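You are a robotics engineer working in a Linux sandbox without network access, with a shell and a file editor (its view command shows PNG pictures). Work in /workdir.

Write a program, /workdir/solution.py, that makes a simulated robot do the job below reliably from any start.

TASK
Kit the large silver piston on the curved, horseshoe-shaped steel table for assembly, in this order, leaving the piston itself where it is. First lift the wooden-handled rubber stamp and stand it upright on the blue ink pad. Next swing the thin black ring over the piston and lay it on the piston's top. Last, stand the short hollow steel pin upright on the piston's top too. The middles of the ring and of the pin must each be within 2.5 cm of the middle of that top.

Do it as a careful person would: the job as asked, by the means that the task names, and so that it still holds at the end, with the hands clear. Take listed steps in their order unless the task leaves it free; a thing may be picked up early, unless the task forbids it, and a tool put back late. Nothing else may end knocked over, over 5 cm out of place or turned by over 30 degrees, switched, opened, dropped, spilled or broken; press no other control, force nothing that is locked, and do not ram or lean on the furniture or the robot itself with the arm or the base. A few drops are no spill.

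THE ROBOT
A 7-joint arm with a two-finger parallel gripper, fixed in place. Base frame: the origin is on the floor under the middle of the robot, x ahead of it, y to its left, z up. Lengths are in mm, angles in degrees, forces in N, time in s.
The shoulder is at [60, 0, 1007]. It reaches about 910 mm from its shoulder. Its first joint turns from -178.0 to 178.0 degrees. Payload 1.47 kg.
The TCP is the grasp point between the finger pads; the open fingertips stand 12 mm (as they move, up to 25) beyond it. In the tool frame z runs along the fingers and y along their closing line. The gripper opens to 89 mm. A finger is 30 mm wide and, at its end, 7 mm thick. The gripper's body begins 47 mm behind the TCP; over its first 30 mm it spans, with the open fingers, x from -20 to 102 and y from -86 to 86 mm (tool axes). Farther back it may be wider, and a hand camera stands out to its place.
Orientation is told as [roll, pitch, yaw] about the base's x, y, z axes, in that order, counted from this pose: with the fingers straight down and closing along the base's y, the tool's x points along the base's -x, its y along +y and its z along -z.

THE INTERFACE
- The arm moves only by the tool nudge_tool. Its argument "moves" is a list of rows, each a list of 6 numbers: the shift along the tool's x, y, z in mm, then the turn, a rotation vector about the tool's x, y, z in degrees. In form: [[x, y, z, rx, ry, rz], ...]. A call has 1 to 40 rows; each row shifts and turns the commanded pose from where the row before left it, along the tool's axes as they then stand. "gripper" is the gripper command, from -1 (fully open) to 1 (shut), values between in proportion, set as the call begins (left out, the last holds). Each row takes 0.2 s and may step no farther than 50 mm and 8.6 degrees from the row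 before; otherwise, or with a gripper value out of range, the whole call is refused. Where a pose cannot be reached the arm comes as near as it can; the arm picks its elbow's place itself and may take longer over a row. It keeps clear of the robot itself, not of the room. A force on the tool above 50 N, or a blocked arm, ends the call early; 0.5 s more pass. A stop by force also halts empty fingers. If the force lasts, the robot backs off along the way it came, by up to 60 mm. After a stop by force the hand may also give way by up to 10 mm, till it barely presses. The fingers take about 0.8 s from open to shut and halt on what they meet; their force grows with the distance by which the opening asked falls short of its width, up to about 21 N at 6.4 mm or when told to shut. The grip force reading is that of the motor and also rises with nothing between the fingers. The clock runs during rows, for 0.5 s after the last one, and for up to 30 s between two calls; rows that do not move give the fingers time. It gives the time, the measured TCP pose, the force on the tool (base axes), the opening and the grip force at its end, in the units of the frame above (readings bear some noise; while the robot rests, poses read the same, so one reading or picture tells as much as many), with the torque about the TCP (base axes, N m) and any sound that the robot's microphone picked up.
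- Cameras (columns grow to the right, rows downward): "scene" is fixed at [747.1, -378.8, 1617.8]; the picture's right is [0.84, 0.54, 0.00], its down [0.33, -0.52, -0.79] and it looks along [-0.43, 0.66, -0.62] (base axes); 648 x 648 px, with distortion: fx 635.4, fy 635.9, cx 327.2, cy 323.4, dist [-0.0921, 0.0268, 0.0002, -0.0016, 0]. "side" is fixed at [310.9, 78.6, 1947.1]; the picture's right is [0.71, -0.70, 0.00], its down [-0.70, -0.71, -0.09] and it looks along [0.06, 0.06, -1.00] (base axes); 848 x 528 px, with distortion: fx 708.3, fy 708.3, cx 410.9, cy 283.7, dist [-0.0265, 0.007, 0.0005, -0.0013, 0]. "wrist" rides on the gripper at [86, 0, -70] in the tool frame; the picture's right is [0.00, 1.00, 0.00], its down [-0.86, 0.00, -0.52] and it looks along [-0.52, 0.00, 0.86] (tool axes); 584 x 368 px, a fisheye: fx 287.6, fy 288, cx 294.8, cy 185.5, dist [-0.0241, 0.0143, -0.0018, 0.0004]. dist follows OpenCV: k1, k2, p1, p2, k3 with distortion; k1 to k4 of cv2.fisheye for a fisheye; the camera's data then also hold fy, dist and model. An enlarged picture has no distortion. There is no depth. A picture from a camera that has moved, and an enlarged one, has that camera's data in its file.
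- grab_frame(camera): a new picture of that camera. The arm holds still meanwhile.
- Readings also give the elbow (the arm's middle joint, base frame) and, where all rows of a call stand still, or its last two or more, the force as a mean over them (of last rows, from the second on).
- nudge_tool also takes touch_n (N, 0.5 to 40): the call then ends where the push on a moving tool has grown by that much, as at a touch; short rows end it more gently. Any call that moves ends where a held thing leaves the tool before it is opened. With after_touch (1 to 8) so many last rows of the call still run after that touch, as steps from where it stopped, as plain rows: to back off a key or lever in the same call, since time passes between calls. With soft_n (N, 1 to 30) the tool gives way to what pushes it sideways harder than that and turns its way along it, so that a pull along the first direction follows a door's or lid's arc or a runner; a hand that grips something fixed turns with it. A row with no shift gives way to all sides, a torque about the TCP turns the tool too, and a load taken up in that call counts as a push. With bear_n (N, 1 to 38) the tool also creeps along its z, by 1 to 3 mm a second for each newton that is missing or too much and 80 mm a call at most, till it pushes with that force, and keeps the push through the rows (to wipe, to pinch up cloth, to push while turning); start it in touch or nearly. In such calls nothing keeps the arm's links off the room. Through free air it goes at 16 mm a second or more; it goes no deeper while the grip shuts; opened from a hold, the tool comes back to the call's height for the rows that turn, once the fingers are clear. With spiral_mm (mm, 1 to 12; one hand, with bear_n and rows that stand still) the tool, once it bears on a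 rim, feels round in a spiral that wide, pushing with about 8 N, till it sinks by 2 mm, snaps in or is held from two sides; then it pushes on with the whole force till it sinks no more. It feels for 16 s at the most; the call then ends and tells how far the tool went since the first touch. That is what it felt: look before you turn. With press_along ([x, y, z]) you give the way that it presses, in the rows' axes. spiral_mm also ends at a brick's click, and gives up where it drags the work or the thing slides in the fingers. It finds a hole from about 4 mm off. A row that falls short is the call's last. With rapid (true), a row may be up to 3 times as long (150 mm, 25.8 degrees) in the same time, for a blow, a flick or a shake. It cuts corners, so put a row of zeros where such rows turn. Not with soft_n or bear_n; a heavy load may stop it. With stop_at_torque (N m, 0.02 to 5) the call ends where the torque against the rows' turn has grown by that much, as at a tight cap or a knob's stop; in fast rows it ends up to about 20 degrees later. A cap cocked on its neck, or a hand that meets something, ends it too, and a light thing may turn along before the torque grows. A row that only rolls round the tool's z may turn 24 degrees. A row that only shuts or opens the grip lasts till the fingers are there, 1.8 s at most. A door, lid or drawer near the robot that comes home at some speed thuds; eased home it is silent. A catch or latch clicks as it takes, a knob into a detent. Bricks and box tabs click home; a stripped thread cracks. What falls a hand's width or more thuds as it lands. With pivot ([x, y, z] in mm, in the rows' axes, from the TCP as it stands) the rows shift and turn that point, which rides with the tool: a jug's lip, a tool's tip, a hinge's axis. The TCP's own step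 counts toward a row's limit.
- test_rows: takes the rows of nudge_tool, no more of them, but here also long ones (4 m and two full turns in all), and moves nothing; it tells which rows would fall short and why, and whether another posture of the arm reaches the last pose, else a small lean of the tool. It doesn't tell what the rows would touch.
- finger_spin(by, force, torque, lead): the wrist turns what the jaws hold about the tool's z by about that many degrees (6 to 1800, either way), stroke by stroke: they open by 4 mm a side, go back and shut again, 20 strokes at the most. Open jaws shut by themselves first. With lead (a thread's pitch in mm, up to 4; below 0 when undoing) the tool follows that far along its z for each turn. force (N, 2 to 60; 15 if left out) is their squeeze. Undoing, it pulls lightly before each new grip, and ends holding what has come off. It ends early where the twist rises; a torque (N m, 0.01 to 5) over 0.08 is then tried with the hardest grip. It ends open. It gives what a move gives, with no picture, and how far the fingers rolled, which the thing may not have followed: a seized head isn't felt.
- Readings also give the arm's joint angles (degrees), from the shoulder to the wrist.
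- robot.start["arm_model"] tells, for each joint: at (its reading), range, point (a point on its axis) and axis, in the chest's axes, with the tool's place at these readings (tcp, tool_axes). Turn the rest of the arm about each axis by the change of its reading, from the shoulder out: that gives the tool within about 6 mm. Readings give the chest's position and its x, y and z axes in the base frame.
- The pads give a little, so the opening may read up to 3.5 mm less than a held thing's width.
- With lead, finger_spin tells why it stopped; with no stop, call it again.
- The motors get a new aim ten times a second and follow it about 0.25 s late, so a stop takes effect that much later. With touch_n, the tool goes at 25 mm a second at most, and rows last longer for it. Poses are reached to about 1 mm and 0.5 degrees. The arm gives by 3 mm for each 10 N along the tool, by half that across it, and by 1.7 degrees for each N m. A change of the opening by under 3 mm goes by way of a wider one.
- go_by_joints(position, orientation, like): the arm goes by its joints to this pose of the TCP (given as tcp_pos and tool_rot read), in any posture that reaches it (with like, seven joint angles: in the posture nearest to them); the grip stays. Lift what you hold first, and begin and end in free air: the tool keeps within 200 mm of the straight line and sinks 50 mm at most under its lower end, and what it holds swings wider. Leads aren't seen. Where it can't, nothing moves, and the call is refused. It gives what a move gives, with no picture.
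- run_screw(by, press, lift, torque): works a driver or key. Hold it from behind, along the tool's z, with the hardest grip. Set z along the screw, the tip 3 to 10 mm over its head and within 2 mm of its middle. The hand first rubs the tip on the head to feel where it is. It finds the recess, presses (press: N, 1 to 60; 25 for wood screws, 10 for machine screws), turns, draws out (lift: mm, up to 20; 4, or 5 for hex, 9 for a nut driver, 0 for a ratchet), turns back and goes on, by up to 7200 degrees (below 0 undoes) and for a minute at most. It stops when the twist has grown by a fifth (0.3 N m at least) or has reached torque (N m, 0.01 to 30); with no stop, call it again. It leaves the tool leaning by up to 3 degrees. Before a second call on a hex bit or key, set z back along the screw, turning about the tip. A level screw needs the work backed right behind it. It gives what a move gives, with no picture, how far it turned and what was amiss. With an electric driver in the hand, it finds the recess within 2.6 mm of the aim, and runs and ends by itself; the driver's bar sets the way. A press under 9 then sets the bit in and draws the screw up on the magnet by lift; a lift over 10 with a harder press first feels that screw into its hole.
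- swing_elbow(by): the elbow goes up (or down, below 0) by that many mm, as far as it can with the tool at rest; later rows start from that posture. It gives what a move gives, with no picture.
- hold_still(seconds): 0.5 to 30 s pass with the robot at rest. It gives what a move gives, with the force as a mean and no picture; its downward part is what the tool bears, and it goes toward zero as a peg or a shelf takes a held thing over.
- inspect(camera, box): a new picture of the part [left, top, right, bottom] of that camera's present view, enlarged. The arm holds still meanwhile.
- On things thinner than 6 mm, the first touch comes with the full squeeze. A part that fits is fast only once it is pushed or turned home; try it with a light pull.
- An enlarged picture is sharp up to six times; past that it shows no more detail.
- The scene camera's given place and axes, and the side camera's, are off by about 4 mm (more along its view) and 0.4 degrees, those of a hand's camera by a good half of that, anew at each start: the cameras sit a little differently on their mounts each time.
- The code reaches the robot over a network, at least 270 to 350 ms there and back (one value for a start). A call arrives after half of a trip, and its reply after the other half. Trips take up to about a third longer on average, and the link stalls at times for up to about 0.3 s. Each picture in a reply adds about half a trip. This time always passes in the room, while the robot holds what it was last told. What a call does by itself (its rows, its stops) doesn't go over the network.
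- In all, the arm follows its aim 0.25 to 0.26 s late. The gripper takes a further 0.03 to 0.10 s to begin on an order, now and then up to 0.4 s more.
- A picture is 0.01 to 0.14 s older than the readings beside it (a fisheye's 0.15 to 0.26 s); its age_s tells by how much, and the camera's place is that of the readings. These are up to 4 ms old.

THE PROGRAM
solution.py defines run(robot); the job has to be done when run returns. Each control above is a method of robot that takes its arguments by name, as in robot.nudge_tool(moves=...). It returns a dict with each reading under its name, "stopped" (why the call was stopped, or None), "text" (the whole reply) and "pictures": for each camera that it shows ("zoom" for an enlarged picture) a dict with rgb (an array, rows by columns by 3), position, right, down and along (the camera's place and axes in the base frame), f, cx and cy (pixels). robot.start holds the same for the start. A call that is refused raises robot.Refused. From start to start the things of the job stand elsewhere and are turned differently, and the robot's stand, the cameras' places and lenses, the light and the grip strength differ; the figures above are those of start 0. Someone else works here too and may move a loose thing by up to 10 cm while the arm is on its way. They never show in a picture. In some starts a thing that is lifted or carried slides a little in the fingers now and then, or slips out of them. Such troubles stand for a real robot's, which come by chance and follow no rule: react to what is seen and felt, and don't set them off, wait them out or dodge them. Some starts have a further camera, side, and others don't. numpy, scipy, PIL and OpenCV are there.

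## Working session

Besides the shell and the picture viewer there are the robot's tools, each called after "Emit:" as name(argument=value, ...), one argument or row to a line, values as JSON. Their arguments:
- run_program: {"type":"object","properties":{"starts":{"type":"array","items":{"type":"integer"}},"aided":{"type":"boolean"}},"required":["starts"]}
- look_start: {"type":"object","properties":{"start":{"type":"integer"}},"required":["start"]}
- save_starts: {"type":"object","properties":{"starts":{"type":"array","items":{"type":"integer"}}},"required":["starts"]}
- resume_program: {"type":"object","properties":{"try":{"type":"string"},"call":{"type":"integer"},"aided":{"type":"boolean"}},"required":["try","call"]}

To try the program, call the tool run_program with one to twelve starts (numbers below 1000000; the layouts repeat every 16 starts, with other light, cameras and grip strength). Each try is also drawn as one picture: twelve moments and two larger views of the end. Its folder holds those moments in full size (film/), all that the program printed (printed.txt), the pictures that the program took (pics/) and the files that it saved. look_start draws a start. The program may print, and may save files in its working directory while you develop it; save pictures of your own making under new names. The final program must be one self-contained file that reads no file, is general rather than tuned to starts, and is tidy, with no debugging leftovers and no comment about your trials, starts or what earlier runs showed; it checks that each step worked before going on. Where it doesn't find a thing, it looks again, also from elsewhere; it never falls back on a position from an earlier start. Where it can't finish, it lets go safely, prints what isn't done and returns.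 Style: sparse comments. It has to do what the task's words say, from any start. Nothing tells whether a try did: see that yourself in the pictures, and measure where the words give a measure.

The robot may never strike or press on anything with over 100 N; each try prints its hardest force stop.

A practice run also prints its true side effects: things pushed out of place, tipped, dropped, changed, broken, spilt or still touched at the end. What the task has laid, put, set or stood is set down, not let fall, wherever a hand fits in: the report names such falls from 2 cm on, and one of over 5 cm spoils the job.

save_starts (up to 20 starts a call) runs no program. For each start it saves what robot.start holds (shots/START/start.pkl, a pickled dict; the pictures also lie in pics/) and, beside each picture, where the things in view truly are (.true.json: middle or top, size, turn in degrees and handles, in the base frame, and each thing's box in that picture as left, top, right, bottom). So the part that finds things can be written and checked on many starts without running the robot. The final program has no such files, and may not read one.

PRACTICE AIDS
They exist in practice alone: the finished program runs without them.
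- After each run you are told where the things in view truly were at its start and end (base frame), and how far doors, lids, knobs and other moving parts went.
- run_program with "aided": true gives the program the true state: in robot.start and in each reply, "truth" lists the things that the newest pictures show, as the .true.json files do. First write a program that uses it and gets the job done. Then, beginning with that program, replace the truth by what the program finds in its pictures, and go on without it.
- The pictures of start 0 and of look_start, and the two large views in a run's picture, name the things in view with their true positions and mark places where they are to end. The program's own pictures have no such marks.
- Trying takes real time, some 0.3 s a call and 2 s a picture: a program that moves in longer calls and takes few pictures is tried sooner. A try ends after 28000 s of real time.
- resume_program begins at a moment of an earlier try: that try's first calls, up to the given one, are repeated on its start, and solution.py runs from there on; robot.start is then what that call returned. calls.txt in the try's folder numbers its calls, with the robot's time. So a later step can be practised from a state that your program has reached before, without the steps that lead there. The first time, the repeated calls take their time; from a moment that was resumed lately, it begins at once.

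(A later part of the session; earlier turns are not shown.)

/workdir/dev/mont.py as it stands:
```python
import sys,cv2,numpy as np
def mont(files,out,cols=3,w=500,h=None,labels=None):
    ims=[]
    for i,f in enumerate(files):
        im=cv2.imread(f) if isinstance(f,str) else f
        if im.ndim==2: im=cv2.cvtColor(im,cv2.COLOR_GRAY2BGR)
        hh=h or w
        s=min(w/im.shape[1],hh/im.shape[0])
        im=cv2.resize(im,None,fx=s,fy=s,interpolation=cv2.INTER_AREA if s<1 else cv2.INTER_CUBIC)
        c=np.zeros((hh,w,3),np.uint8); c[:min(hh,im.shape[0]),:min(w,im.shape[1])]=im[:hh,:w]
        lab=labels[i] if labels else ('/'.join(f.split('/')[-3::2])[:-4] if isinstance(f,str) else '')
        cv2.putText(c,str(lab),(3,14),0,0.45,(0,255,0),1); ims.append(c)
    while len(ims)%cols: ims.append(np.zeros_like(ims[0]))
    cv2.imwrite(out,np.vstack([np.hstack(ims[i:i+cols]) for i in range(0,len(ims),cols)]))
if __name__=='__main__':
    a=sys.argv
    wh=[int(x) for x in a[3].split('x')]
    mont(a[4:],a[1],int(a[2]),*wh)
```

```bash
cd /workdir && for s in 16 17 21 23; do echo "=== $s"; grep -v "refine\|choose\|confirm\|grab_frame\|inspect" runs/013_start$s/out.txt | grep -B9 -A12 "left the tool" | grep -v "^ *> travel" | cut -c1-190; done
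```

```text
=== 16
 #41 nudge_tool moves=1 t94.8 [448.0, 125.3, 1061.9] [-0.1, 0.0, -132.2] F-1.0 w88.8/0.1 j[21, -14, -3, 116, 0, 78, -29]
 #42 nudge_tool moves=18 touch_n=4 t99.3 [446.6, 125.8, 974.9] [0.1, -0.2, -131.9] F0.4 w88.8/0.0 j[21, -12, -2, 128, -1, 64, -29]
 #43 nudge_tool moves=13 touch_n=2.5 t102.5 [446.0, 125.2, 957.3] [0.1, -0.1, -132.0] F1.4 w88.8/0.0 j[20, -11, -2, 131, -1, 61, -30] | stopped in row 12: the force on the tool changed by as
 #44 nudge_tool moves=4 gripper=-0.6 t104.5 [445.9, 126.8, 962.2] [0.0, 0.2, -131.8] F8.3 w75.6/7.4 j[21, -12, -2, 130, 0, 61, -30]
          TRUE piston ring [444.0, 125.0, 947.0] yaw -75.0 tilt 0 rel [-1.9, -1.8, -15.2]
 #45 nudge_tool moves=4 t106.2 [447.5, 123.4, 975.1] [0.0, 0.1, -131.8] F-0.6 w75.6/7.4 j[20, -12, -2, 129, 0, 64, -30]
          TRUE piston ring [446.0, 122.0, 960.0] yaw -75.0 tilt 0 rel [-1.5, -1.4, -15.1]
> put_on(piston)
  #46 nudge_tool moves=19 t110.4 [559.4, 115.0, 1107.1] [-0.1, -0.3, -156.7] F-0.4 w71.2/0.2 j[17, 8, -4, 84, 1, 88, -11] | heard: thud | stopped in row 15: the held thing left the tool; the
          TRUE piston ring [388.0, 195.0, 957.0] yaw -147.0 tilt 10 rel [-171.4, 80.0, -150.1]
  !! travel([615.7, 107.6, 1108.2, 10.9, 0.0]) Setback('stopped in row 15: the held thing left the tool; the commanded pose is now the measured one')
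 !! put_on(piston) Setback('stopped in row 15: the held thing left the tool; the commanded pose is now the measured one')
> let_go()
 #47 nudge_tool moves=4 gripper=-1.0 t112.5 [558.6, 114.8, 1108.1] [-0.1, -0.2, -156.6] F-0.1 w89.0/0.1 j[17, 8, -4, 84, 1, 88, -11]
          TRUE piston ring [389.0, 194.0, 947.0] yaw -148.0 tilt 0 rel [-169.6, 79.2, -161.1]
> find(ring)
  #48 nudge_tool moves=7 t114.8 [559.7, 115.5, 1235.4] [0.0, 12.1, -167.0] F-0.1 w89.0/0.0 j[17, 5, -4, 70, 0, 93, 0]
 search([view], ring, [559.4, 115.0], 170) = [<ring up 615.7,108.8 z1073.2 yaw0 s0.69>, <ring up 389.4,197.0 z950.2 yaw0 s0.68>, <ring up 695.4,7.0 z950.2 yaw0 s0.06>] 0.1s
find(ring) = <ring up 390.6,194.6 z950.2 yaw0 s0.90> 0.3s
> pick(<ring up 390.6,194.6 z950.2 yaw0 s0.90>)
 #51 nudge_tool moves=4 gripper=-1.0 t117.8 [559.8, 115.5, 1235.2] [0.0, 12.1, -167.0] F0.4 w89.0/0.0 j[17, 5, -4, 70, 0, 93, 0]
  #52 nudge_tool moves=11 t120.9 [390.8, 193.6, 1062.1] [0.1, -0.1, 170.5] F0.6 w89.0/0.0 j[22, -19, 7, 120, 2, 79, 38]
 #54 nudge_tool moves=1 t122.8 [391.4, 196.7, 1061.9] [0.1, -0.1, 170.5] F-0.6 w89.0/0.1 j[22, -18, 7, 120, 2, 79, 38]
 #55 nudge_tool moves=18 touch_n=4 t127.3 [390.6, 196.5, 975.7] [-0.1, 0.2, 170.4] F-0.1 w89.0/0.1 j[22, -17, 8, 133, 2, 64, 38]
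 #56 nudge_tool moves=13 touch_n=2.5 t130.5 [391.8, 197.2, 957.3] [-0.1, 0.1, 170.7] F0.1 w89.0/0.0 j[22, -16, 8, 135, 2, 61, 38] | stopped in row 11: the force on the tool changed by as muc
 #57 nudge_tool moves=4 gripper=-0.6 t132.6 [392.5, 196.9, 962.0] [0.0, 0.3, 170.7] F8.2 w75.5/8.7 j[22, -16, 8, 134, 2, 61, 38]
          TRUE piston ring [389.0, 197.0, 947.0] yaw -147.0 tilt 0 rel [-3.5, 0.1, -15.0]
 #58 nudge_tool moves=4 t134.3 [391.0, 196.7, 976.7] [-0.2, -0.4, 170.7] F0.2 w75.5/7.6 j[22, -17, 8, 132, 3, 64, 38]
          TRUE piston ring [387.0, 197.0, 962.0] yaw -147.0 tilt 1 rel [-4.0, 0.3, -14.7]
> put_on(piston)
  #59 nudge_tool moves=20 t137.0 [455.1, 170.5, 1043.0] [0.1, -0.1, 165.1] F-0.3 w70.9/0.0 j[18, -9, 5, 114, 1, 75, 38] | stopped in row 8: the held thing left the tool; the commanded pose i
          TRUE piston ring [459.0, 156.0, 957.0] yaw -126.0 tilt 16 rel [3.9, -14.5, -86.0]
  !! travel([615.7, 108.8, 1108.0, -28.9, 0.0]) Setback('stopped in row 8: the held thing left the tool; the commanded pose is now the measured one')
 !! put_on(piston) Setback('stopped in row 8: the held thing left the tool; the commanded pose is now the measured one')
> let_go()
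 #60 nudge_tool moves=4 gripper=-1.0 t139.2 [454.6, 170.8, 1043.3] [0.0, -0.1, 165.2] F-0.9 w88.5/0.0 j[18, -10, 5, 115, 1, 75, 38]
          TRUE piston ring [456.0, 151.0, 947.0] yaw -134.0 tilt 0 rel [1.4, -19.8, -96.3]
> find(ring)
  #61 nudge_tool moves=9 t141.9 [455.0, 169.5, 1236.9] [0.0, 0.0, 165.1] F0.4 w88.5/0.1 j[18, 0, 6, 71, 0, 109, 38]
 #62 go_by_joints position=[455.1, 170.5, 1235.2] t143.8 [455.6, 170.8, 1234.9] [-0.1, 12.0, -156.7] F-0.4 w88.5/0.1 j[24, -12, 0, 88, 0, 92, 0]
 search([view], ring, [455.1, 170.5], 170) = [<ring up 455.1,154.5 z950.2 yaw0 s0.55>, <ring up 612.5,109.4 z1073.2 yaw0 s0.45>, <ring up 433.1,306.5 z950.2 yaw0 s0.08> ..4] 0.1s
find(ring) = <ring up 456.3,154.5 z950.2 yaw0 s0.87> 0.3s
> pick(<ring up 456.3,154.5 z950.2 yaw0 s0.87>)
 #65 nudge_tool moves=4 gripper=-1.0 t147.0 [455.2, 170.2, 1235.6] [-0.1, 12.0, -156.7] F-0.5 w88.5/0.0 j[24, -12, 0, 88, 0, 92, 0]
 #66 go_by_joints position=[455.2, 170.2, 1235.6] t148.5 [455.3, 169.8, 1235.4] [0.1, 0.2, -138.7] F-0.3 w88.5/0.1 j[24, 0, -1, 72, 0, 108, -18]
=== 17
 #19 nudge_tool moves=1 t46.1 [615.9, 107.4, 1179.7] [0.0, 12.1, -169.1] F-0.6 w57.9/0.0 j[11, 12, 0, 71, 0, 86, 0]
 #20 nudge_tool moves=9 touch_n=4 t48.7 [618.1, 107.5, 1140.9] [0.0, 11.9, -169.0] F-0.7 w57.9/0.0 j[11, 10, 0, 80, 0, 78, 0]
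 #21 nudge_tool moves=5 touch_n=4 t50.5 [615.2, 107.8, 1123.3] [0.0, 11.9, -169.0] F0.5 w57.9/0.0 j[11, 8, 0, 85, 0, 75, 0]
 #22 nudge_tool moves=4 gripper=1.0 t52.5 [615.2, 107.9, 1124.1] [0.0, 11.9, -169.0] F0.9 w28.6/21.8 j[11, 8, 0, 84, 0, 75, 0]
          TRUE rubber stamp [615.0, 107.0, 1103.0] yaw 0.0 tilt 3 rel [-0.2, -0.9, -21.1]
 #23 nudge_tool moves=6 t54.5 [616.9, 106.9, 1152.6] [0.0, 11.9, -169.0] F-0.4 w28.6/21.4 j[11, 10, 0, 78, 0, 80, 0]
          TRUE rubber stamp [617.0, 105.0, 1132.0] yaw 0.0 tilt 3 rel [0.1, -1.9, -20.6]
> put_on(pad)
  #24 nudge_tool moves=39 t60.5 [292.8, 246.2, 1036.7] [0.4, 12.3, -129.8] F1.6 w0.0/17.9 j[30, -39, 13, 142, 11, 64, -13] | stopped in row 26: the held thing left the tool; the commanded po
          TRUE rubber stamp [339.0, 244.0, 960.0] yaw 35.0 tilt 90 rel [46.2, -2.2, -76.7]
  !! travel([92.0, 331.0, 1047.1, 74.5, 12.0]) Setback('stopped in row 26: the held thing left the tool; the commanded pose is now the measured one')
 !! put_on(pad) Setback('stopped in row 26: the held thing left the tool; the commanded pose is now the measured one')
> let_go()
 #25 nudge_tool moves=4 gripper=-0.1 t62.6 [293.1, 245.1, 1034.6] [0.3, 12.1, -130.0] F0.9 w50.0/0.0 j[30, -39, 13, 142, 11, 64, -13]
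> find(stamp)
  #26 nudge_tool moves=13 t66.0 [293.4, 242.9, 1229.9] [0.1, 11.9, -130.0] F0.7 w50.0/0.0 j[28, -30, 10, 103, 8, 94, -11]
 #27 go_by_joints position=[292.8, 246.2, 1232.2] t67.4 [292.8, 246.3, 1231.7] [0.1, 12.0, -133.2] F-0.4 w50.0/0.0 j[45, -29, 1, 103, 0, 94, -1]
 search([view], stamp, [292.8, 246.2], 170) = [<stamp side 326.8,266.2 z947.2 yaw120 s0.43>, <stamp end 326.8,264.2 z947.2 yaw135 s0.43>, <stamp up 324.8,252.2 z947.2 yaw120 s0.25> ..22] 2.3
find(stamp) = <stamp side 325.6,263.2 z947.2 yaw126 s0.71> 2.9s
> pick(<stamp side 325.6,263.2 z947.2 yaw126 s0.71>)
 #30 nudge_tool moves=4 gripper=-0.3 t72.9 [292.5, 246.2, 1231.9] [0.1, 12.0, -133.1] F0.0 w58.3/0.2 j[45, -29, 1, 103, 0, 94, -1]
 #31 go_by_joints position=[292.5, 246.2, 1231.9] t76.3 [292.6, 246.2, 1231.7] [0.1, 55.1, 125.9] F-0.6 w58.3/0.0 j[74, -6, 4, 92, -48, 126, 115]
=== 21
  #40 nudge_tool moves=8 t86.6 [417.5, 171.1, 1053.6] [-0.1, 0.0, -154.4] F0.9 w88.7/0.0 j[26, -16, 0, 119, 0, 77, 0]
 #42 nudge_tool moves=1 t88.2 [416.4, 172.5, 1053.9] [0.4, -0.1, -153.9] F0.0 w88.7/0.1 j[26, -16, 0, 119, 0, 77, 0]
 #43 nudge_tool moves=17 touch_n=4 t92.4 [416.1, 173.1, 969.0] [-0.1, -0.1, -154.4] F0.5 w88.7/0.0 j[26, -14, 0, 131, 0, 63, 0]
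 #44 nudge_tool moves=14 touch_n=2.5 t94.9 [416.0, 172.8, 957.3] [0.0, -0.1, -154.4] F0.9 w88.7/0.7 j[25, -13, 0, 133, 0, 61, 0] | stopped in row 8: the force on the tool changed by as much 
 #45 nudge_tool moves=4 gripper=-0.6 t96.9 [416.9, 173.5, 962.7] [0.0, 0.2, -154.4] F7.8 w75.1/6.9 j[25, -14, 0, 132, 0, 61, 0]
 #46 nudge_tool moves=4 t98.5 [416.0, 171.6, 976.3] [-0.1, -0.1, -153.9] F-1.5 w75.1/6.0 j[25, -14, 0, 130, 0, 64, 0]
          TRUE piston ring [415.0, 171.0, 961.0] yaw -76.0 tilt 0 rel [-1.0, -0.6, -15.3]
> put_on(piston)
  #47 nudge_tool moves=21 t100.9 [446.0, 163.1, 979.0] [0.0, 0.7, -156.0] F0.3 w72.0/0.1 j[24, -11, -1, 126, 0, 63, -1] | stopped in row 5: the held thing left the tool; the commanded pose i
          TRUE piston ring [434.0, 166.0, 947.0] yaw -78.0 tilt 0 rel [-12.0, 2.9, -32.0]
  !! travel([663.0, 104.6, 1108.6, 9.8, 6.0]) Setback('stopped in row 5: the held thing left the tool; the commanded pose is now the measured one')
 !! put_on(piston) Setback('stopped in row 5: the held thing left the tool; the commanded pose is now the measured one')
> let_go()
 #48 nudge_tool moves=4 gripper=-1.0 t102.9 [445.5, 163.5, 978.7] [0.0, 0.7, -156.0] F-0.1 w88.9/0.0 j[24, -11, -1, 126, 0, 63, -1]
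> find(ring)
  #49 nudge_tool moves=11 t106.0 [444.7, 163.4, 1227.9] [0.0, 0.7, -156.0] F-1.0 w88.9/0.2 j[23, -4, 0, 78, 0, 106, -1]
 #50 go_by_joints position=[446.0, 163.1, 1228.0] t107.4 [445.7, 163.5, 1228.3] [-0.1, 12.2, -157.2] F0.3 w88.9/0.1 j[23, -15, 0, 93, 0, 90, 0]
 search([view], ring, [446.0, 163.1], 170) = [<ring up 436.0,167.1 z943.0 yaw0 s0.64>] 0.1s
find(ring) = <ring up 435.4,165.3 z943.0 yaw0 s0.87> 0.1s
> pick(<ring up 435.4,165.3 z943.0 yaw0 s0.87>)
 #53 nudge_tool moves=4 gripper=-1.0 t110.1 [446.2, 163.5, 1228.2] [-0.1, 12.2, -157.2] F-1.0 w88.9/0.0 j[23, -15, 0, 92, 0, 90, 0]
 #54 go_by_joints position=[446.2, 163.5, 1228.2] t112.1 [446.2, 163.4, 1228.4] [0.2, -0.1, 153.5] F0.7 w88.9/0.0 j[19, -3, 4, 76, 0, 107, 49]
=== 23
 #41 nudge_tool moves=1 t89.8 [426.2, 177.8, 1057.5] [0.0, 0.1, -154.2] F0.3 w88.6/0.2 j[25, -14, 1, 117, 0, 77, 0]
 #42 nudge_tool moves=17 touch_n=4 t94.0 [426.0, 178.1, 973.4] [0.0, -0.1, -153.6] F0.0 w88.6/0.1 j[25, -12, 1, 129, 0, 63, -1]
 #43 nudge_tool moves=14 touch_n=2.5 t97.0 [424.8, 179.6, 957.2] [0.0, 0.0, -153.6] F-0.6 w88.6/0.3 j[25, -11, 1, 131, 0, 61, 0] | stopped in row 11: the force on the tool changed by as much
 #44 nudge_tool moves=4 gripper=-0.6 t99.0 [425.7, 180.7, 962.2] [0.0, 0.0, -154.1] F7.8 w75.3/11.1 j[25, -11, 1, 130, 0, 61, 0]
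          TRUE piston ring [425.0, 180.0, 947.0] yaw -114.0 tilt 0 rel [-0.7, -0.7, -15.2]
 #45 nudge_tool moves=4 t100.6 [426.2, 178.0, 976.4] [0.0, -0.3, -154.0] F-1.2 w75.3/11.1 j[25, -12, 1, 128, 0, 64, 0]
          TRUE piston ring [426.0, 178.0, 961.0] yaw -114.0 tilt 0 rel [-0.2, 0.0, -15.4]
> put_on(piston)
  #46 nudge_tool moves=19 t102.7 [443.1, 170.0, 1022.5] [0.0, 0.2, -155.3] F-0.3 w71.5/0.0 j[24, -12, 0, 120, 0, 71, -1] | stopped in row 5: the held thing left the tool; the commanded pose 
          TRUE piston ring [436.0, 173.0, 947.0] yaw -102.0 tilt 0 rel [-7.1, 3.0, -75.5]
  !! travel([615.0, 105.9, 1108.2, 10.8, 0.0]) Setback('stopped in row 5: the held thing left the tool; the commanded pose is now the measured one')
 !! put_on(piston) Setback('stopped in row 5: the held thing left the tool; the commanded pose is now the measured one')
> let_go()
 #47 nudge_tool moves=4 gripper=-1.0 t104.5 [442.3, 170.8, 1021.7] [0.0, 0.1, -155.1] F0.9 w88.5/0.0 j[24, -12, 0, 120, 0, 71, -1]
> find(ring)
  #48 nudge_tool moves=10 t107.3 [442.2, 170.1, 1231.4] [0.0, 0.1, -155.2] F-0.3 w88.5/0.1 j[23, -3, 1, 76, 0, 107, -1]
 #49 go_by_joints position=[443.1, 170.0, 1231.9] t108.7 [443.9, 169.4, 1231.5] [0.0, 11.7, -155.9] F0.8 w88.5/0.2 j[23, -14, 1, 91, 0, 92, 0]
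 search([view], ring, [443.1, 170.0], 170) = [<ring up 435.1,174.0 z946.9 yaw0 s0.65>, <ring up 611.0,107.9 z1069.9 yaw0 s0.31>, <ring up 543.1,32.0 z946.9 yaw0 s0.09> ..4] 0.1s
find(ring) = <ring up 435.1,174.0 z946.9 yaw0 s0.88> 0.2s
> pick(<ring up 435.1,174.0 z946.9 yaw0 s0.88>)
 #52 nudge_tool moves=4 gripper=-1.0 t111.5 [443.7, 169.6, 1231.8] [0.0, 11.8, -155.9] F-0.1 w88.5/0.2 j[23, -14, 1, 91, 0, 92, 0]
 #53 go_by_joints position=[443.7, 169.6, 1231.8] t112.9 [443.5, 169.9, 1232.6] [-0.1, 0.0, -155.3] F-0.8 w88.5/0.1 j[23, -2, 1, 75, 0, 108, -1]
```

```bash
cd /workdir && ls runs/013_start30/pics | tail -30; cat runs/013_start30/calls.txt | sed -n 60,72p | cut -c1-200
```

```text
042_wrist.json
042_wrist.png
043_zoom.json
043_zoom.png
046_wrist.json
046_wrist.png
047_zoom.json
047_zoom.png
051_wrist.json
051_wrist.png
061_wrist.json
061_wrist.png
068_wrist.json
068_wrist.png
069_zoom.json
069_zoom.png
072_wrist.json
072_wrist.png
073_zoom.json
073_zoom.png
078_wrist.json
078_wrist.png
087_wrist.json
087_wrist.png
095_wrist.json
095_wrist.png
096_zoom.json
096_zoom.png
097_zoom.json
097_zoom.png
60 123.2 s grab_frame
61 124.6 s nudge_tool
62 127.4 s nudge_tool
63 129.0 s nudge_tool
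64 131.1 s nudge_tool
65 133.1 s nudge_tool
66 141.3 s nudge_tool
67 141.7 s grab_frame
68 142.9 s nudge_tool
69 144.4 s nudge_tool
70 146.4 s nudge_tool
71 148.4 s nudge_tool
72 150.0 s nudge_tool
```

```bash
cd /workdir && ls runs/013_start31/pics/*wrist.png | tr '\n' ' '; echo; grep -n grab_frame runs/013_start31/out.txt | tr '\n' ' '; echo; ls runs/013_start26/pics/*wrist.png | tr '\n' ' '
```

```text
runs/013_start31/pics/000_wrist.png runs/013_start31/pics/003_wrist.png runs/013_start31/pics/006_wrist.png runs/013_start31/pics/010_wrist.png runs/013_start31/pics/015_wrist.png runs/013_start31/pics/018_wrist.png runs/013_start31/pics/024_wrist.png runs/013_start31/pics/033_wrist.png runs/013_start31/pics/042_wrist.png runs/013_start31/pics/046_wrist.png runs/013_start31/pics/052_wrist.png runs/013_start31/pics/061_wrist.png runs/013_start31/pics/069_wrist.png runs/013_start31/pics/072_wrist.png runs/013_start31/pics/079_wrist.png runs/013_start31/pics/088_wrist.png runs/013_start31/pics/096_wrist.png 
8: #2 grab_frame camera=wrist 14: #5 grab_frame camera=wrist 22: #8 grab_frame camera=wrist 31: #11 grab_frame camera=wrist 41: #14 grab_frame camera=wrist 54: #18 grab_frame camera=wrist 70: #25 grab_frame camera=wrist 84: #32 grab_frame camera=wrist 95: #35 grab_frame camera=wrist 107: #40 grab_frame camera=wrist 123: #47 grab_frame camera=wrist 135: #53 grab_frame camera=wrist 145: #56 grab_frame camera=wrist 158: #61 grab_frame camera=wrist 173: #68 grab_frame camera=wrist 186: #75 grab_frame camera=wrist 
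runs/013_start26/pics/000_wrist.png runs/013_start26/pics/003_wrist.png runs/013_start26/pics/006_wrist.png runs/013_start26/pics/010_wrist.png runs/013_start26/pics/014_wrist.png runs/013_start26/pics/017_wrist.png runs/013_start26/pics/023_wrist.png runs/013_start26/pics/032_wrist.png runs/013_start26/pics/041_wrist.png runs/013_start26/pics/045_wrist.png runs/013_start26/pics/051_wrist.png runs/013_start26/pics/060_wrist.png runs/013_start26/pics/068_wrist.png runs/013_start26/pics/072_wrist.png runs/013_start26/pics/078_wrist.png runs/013_start26/pics/087_wrist.png runs/013_start26/pics/095_wrist.png 
```

```bash
cd /workdir && python dev/mont.py /tmp/m.png 2 584x368 runs/013_start30/pics/087_wrist.png runs/013_start31/pics/088_wrist.png runs/013_start26/pics/087_wrist.png runs/013_start26/pics/032_wrist.png runs/013_start26/pics/060_wrist.png runs/013_start30/pics/078_wrist.png
```

```text
(no output)
```

View /tmp/m.png

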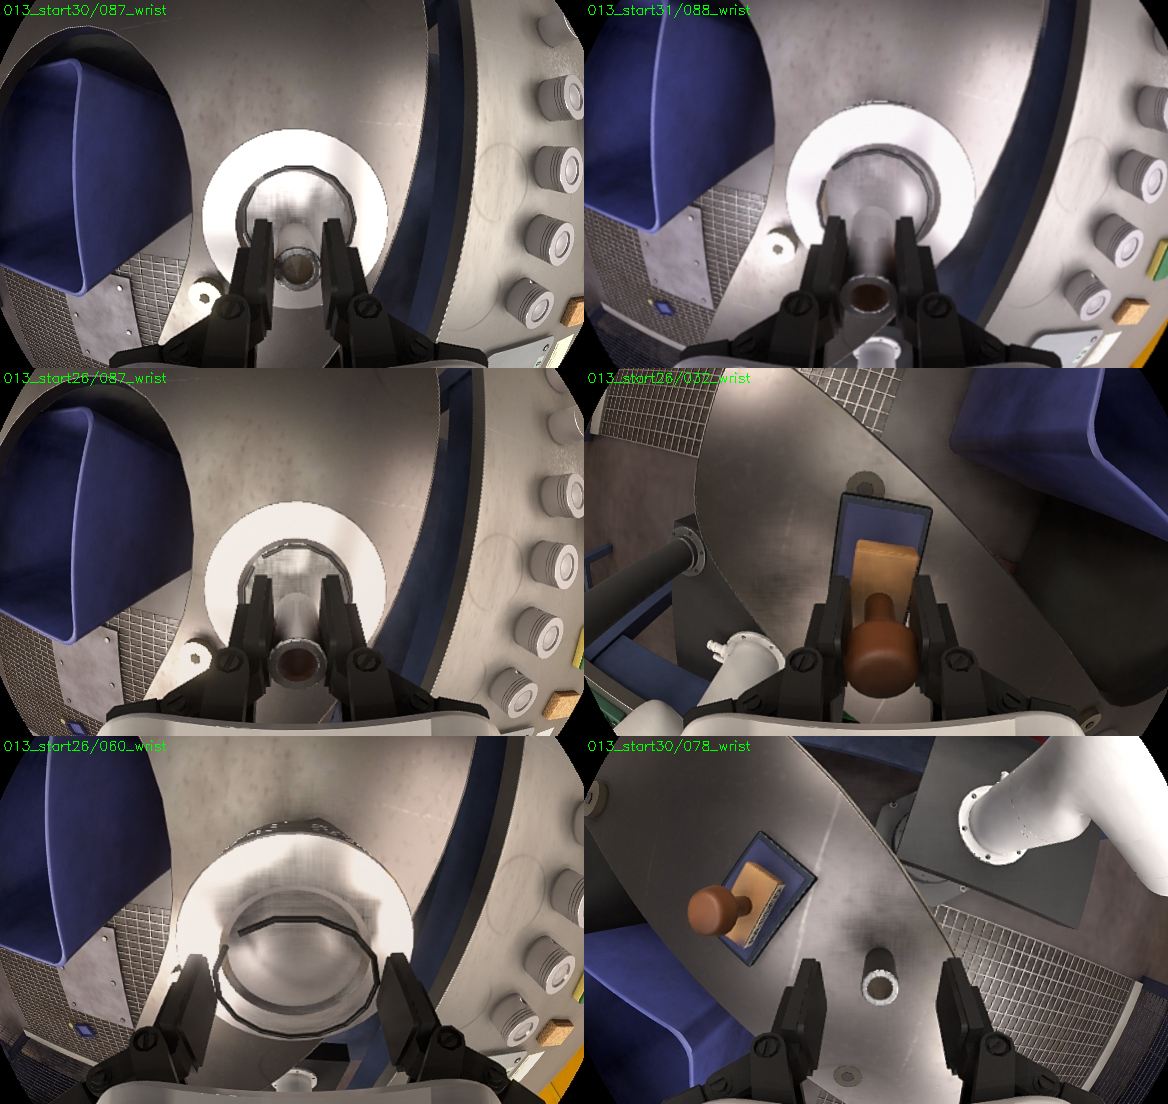

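```bash
cd /workdir && awk '/> pick\(<stamp/{c=1} /> find\(ring\)/{if(c)exit} c' runs/013_start16/out.txt | cut -c1-215; grep -h "^find(pad)\|^find(stamp)" runs/013_start*/out.txt | cut -c1-80
```

```text
> pick(<stamp up 615.1,107.6 z1073.2 yaw0 s0.88>)
 #16 nudge_tool moves=4 gripper=-0.3 t43.8 [615.2, 107.4, 1235.6] [0.1, 12.0, -169.1] F0.4 w58.3/0.1 j[11, 20, 0, 49, 0, 99, 0]
 choose([[[615.1, 107.6, 1127.2, -129.0, 12.0], 12.0], [[615.1, 107.6, 1127.2, -129.0, 24.0], 24], [[615.1, 107.6, 1127.2, -119.0, 12.0], 12.0] ..58], 58, 1073.2, stamp) = [615.1, 107.6, 1127.2, 11.0, 12.0] 0.2s
 > travel([615.1, 107.6, 1185.2, 11.0, 12.0])
  #17 nudge_tool moves=4 t45.9 [614.0, 107.8, 1184.0] [0.1, 12.0, -169.1] F0.2 w58.3/0.0 j[11, 12, 0, 70, 0, 86, 0]
 #18 grab_frame camera=wrist
 refine(view, <piston up 615.7,108.2 z950.2 yaw0 s0.88>) = <piston up 615.7,107.6 z950.2 yaw0 s0.79> 0.0s
 refine(view, <ring up 449.5,124.6 z950.2 yaw0 s0.74>) = <ring up 448.9,125.2 z950.2 yaw0 s0.52> 0.0s
 refine(view, <stamp up 615.1,107.6 z1073.2 yaw0 s0.88>) = <stamp up 615.1,107.6 z1073.2 yaw0 s0.86> 0.0s
 choose([[[615.1, 107.6, 1127.2, -129.0, 12.0], 292.0], [[615.1, 107.6, 1127.2, -129.0, 24.0], 328.0], [[615.1, 107.6, 1127.2, -119.0, 12.0], 272.0] ..58], 58, 1073.2, stamp) = [615.1, 107.6, 1127.2, 11.0, 12.0] 0.2
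 #19 nudge_tool moves=1 t47.9 [615.5, 107.4, 1184.2] [0.1, 12.0, -169.1] F0.6 w58.3/0.1 j[11, 12, 0, 69, 0, 86, 0]
 #20 nudge_tool moves=9 touch_n=4 t50.6 [616.1, 107.9, 1141.8] [-0.4, 11.8, -168.7] F0.1 w58.3/0.1 j[11, 9, 0, 80, 0, 79, -1]
 #21 nudge_tool moves=4 touch_n=4 t52.3 [615.2, 107.7, 1127.6] [0.1, 12.0, -169.1] F-0.7 w58.3/0.0 j[11, 8, 0, 84, 0, 76, 0]
 #22 nudge_tool moves=4 gripper=1.0 t54.4 [615.2, 107.8, 1127.7] [0.1, 12.1, -169.1] F1.6 w28.5/21.2 j[11, 8, 0, 84, 0, 76, 0]
          TRUE rubber stamp [615.0, 107.0, 1103.0] yaw 0.0 tilt 3 rel [-0.2, -0.8, -24.7]
 #23 nudge_tool moves=6 t56.4 [615.7, 108.0, 1155.8] [0.1, 12.1, -169.1] F0.1 w28.5/20.8 j[11, 10, 0, 77, 0, 81, 0]
          TRUE rubber stamp [615.0, 107.0, 1131.0] yaw 0.0 tilt 3 rel [-0.7, -1.0, -24.8]
> put_on(pad)
 choose([[[265.9, 221.8, 1017.7, -92.9, 12.0], 42.7], [[265.9, 221.8, 1017.7, -82.9, 12.0], 48.7], [[265.9, 221.8, 1017.7, -72.9, 12.0], 54.7] ..29], 58, 963.2) = [265.9, 221.8, 1017.7, 187.1, 12.0] 0.1s
 > travel([265.9, 221.8, 1050.7, 187.1, 12.0])
  #24 nudge_tool moves=36 t64.6 [263.6, 221.0, 1050.3] [0.1, 11.9, 7.1] F-0.4 w27.9/21.1 j[36, -27, 4, 127, 8, 89, -148]
          TRUE rubber stamp [264.0, 225.0, 1026.0] yaw 177.0 tilt 12 rel [0.4, 4.0, -24.3]
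 #25 grab_frame camera=wrist
 refine(view, <pad up 265.9,221.8 z950.2 yaw30 s0.95>) = <pad up 264.7,217.0 z950.2 yaw30 s0.64> 0.1s
 > lower([264.7, 217.0, 1017.7, 187.1, 12.0], [264.7, 217.0], 963.2)
  #26 nudge_tool moves=1 t66.3 [265.5, 216.8, 1050.3] [0.1, 11.9, 7.0] F0.0 w27.9/21.2 j[36, -27, 4, 128, 8, 90, -148]
          TRUE rubber stamp [266.0, 221.0, 1026.0] yaw 177.0 tilt 12 rel [0.5, 4.2, -24.3]
  #27 nudge_tool moves=21 touch_n=2.5 t70.7 [265.6, 216.4, 1022.2] [0.1, 11.9, 7.0] F0.7 w27.8/20.8 j[36, -27, 4, 132, 8, 85, -149] | stopped in row 17: the force on the tool changed by as much as was ask
          TRUE rubber stamp [267.0, 222.0, 997.0] yaw 178.0 tilt 14 rel [1.4, 5.6, -25.2]
  #28 nudge_tool moves=4 gripper=-0.3 t72.7 [265.4, 216.4, 1022.2] [-0.1, 12.3, 7.0] F-0.1 w58.1/0.1 j[36, -27, 4, 132, 8, 85, -149]
          TRUE rubber stamp [264.0, 230.0, 993.0] yaw 178.0 tilt 0 rel [-1.4, 13.6, -29.2]
  #29 nudge_tool moves=5 t74.6 [265.2, 216.5, 1067.9] [-0.1, 12.3, 7.0] F-0.2 w58.1/0.1 j[36, -27, 4, 124, 8, 93, -148]
> find(stamp)
 > travel([290.4, 243.1, 1235.2, 187.0, 12.3])
  #30 nudge_tool moves=8 t77.2 [289.9, 242.9, 1234.8] [0.1, 12.0, 7.0] F0.5 w58.1/0.0 j[37, -10, 3, 81, 8, 119, -144]
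 #31 go_by_joints position=[289.8, 243.6, 1235.2] t81.1 [289.9, 243.4, 1235.2] [0.1, 12.0, -133.5] F-0.2 w58.1/0.1 j[45, -29, 1, 102, 0, 95, 0]
 #32 grab_frame camera=wrist
 refine(view, <ring up 448.9,125.2 z950.2 yaw0 s0.52>) = <ring up 445.9,127.0 z950.2 yaw0 s0.86> 0.0s
 refine(view, <pad up 264.7,217.0 z950.2 yaw30 s0.64>) = <pad up 265.3,223.0 z950.2 yaw30 s0.53> 0.1s
 refine(view, <bolt up 489.5,204.6 z950.2 yaw0 s0.74>) = <bolt up 486.5,206.4 z950.2 yaw0 s0.87> 0.0s
  #33 inspect camera=wrist box=[220, 112, 368 ..4]
  refine(view, <stamp up 264.7,217.0 z963.2 yaw176 s1.00>) = <stamp up 263.5,232.6 z963.2 yaw179 s0.87> 0.0s
 confirm(view, <stamp up 264.7,217.0 z963.2 yaw176 s1.00>) = <stamp up 263.5,232.6 z963.2 yaw179 s0.87> 0.1s
find(stamp) = <stamp up 263.5,232.6 z963.2 yaw179 s0.87> 0.2s
find(pad) = <pad up 265.9,221.8 z950.2 yaw30 s0.95> 11.0s
find(stamp) = <stamp up 615.1,107.6 z1073.2 yaw0 s0.88> 0.1s
find(stamp) = <stamp up 263.5,232.6 z963.2 yaw179 s0.87> 0.2s
find(pad) = <pad up 92.0,331.0 z947.2 yaw63 s0.95> 11.3s
find(stamp) = <stamp up 615.2,107.4 z1070.2 yaw0 s0.87> 0.1s
find(stamp) = <stamp side 325.6,263.2 z947.2 yaw126 s0.71> 2.9s
find(stamp) = <stamp up 325.0,263.8 z947.2 yaw-116 s0.92> 0.2s
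find(stamp) = <stamp up 93.8,332.8 z960.2 yaw-116 s0.92> 0.2s
find(pad) = <pad up 176.7,357.8 z943.0 yaw159 s0.95> 9.8s
find(stamp) = <stamp up 665.7,105.0 z1066.0 yaw0 s0.90> 0.2s
find(stamp) = <stamp up 176.7,359.6 z956.0 yaw-18 s0.92> 0.2s
find(pad) = <pad up 98.6,351.1 z946.9 yaw-6 s0.96> 11.2s
find(stamp) = <stamp up 613.8,105.9 z1069.9 yaw0 s0.88> 0.1s
find(stamp) = <stamp up 99.8,349.3 z959.9 yaw-7 s0.90> 0.2s
find(pad) = <pad up 188.2,334.4 z940.9 yaw99 s0.96> 9.9s
find(stamp) = <stamp up 667.8,104.8 z1063.9 yaw0 s0.90> 0.2s
find(stamp) = <stamp up 187.6,336.2 z953.9 yaw99 s0.92> 0.2s
find(pad) = <pad up 422.2,152.5 z945.7 yaw135 s0.95> 10.7s
find(stamp) = <stamp up 615.4,105.9 z1068.7 yaw0 s0.89> 0.3s
find(stamp) = <stamp up 424.6,152.5 z958.7 yaw-38 s0.93> 0.2s
find(pad) = <pad up 245.0,-227.4 z943.2 yaw159 s0.94> 9.2s
find(stamp) = <stamp up 103.6,-612.5 z1066.2 yaw90 s0.89> 0.2s
find(stamp) = <stamp up 246.2,-222.6 z956.2 yaw-15 s0.89> 0.2s
find(pad) = <pad up 230.6,223.6 z944.1 yaw114 s0.93> 10.4s
find(stamp) = <stamp up 613.2,108.8 z1067.1 yaw0 s0.88> 0.2s
find(stamp) = <stamp up 229.4,221.2 z957.1 yaw-69 s0.87> 0.2s
```

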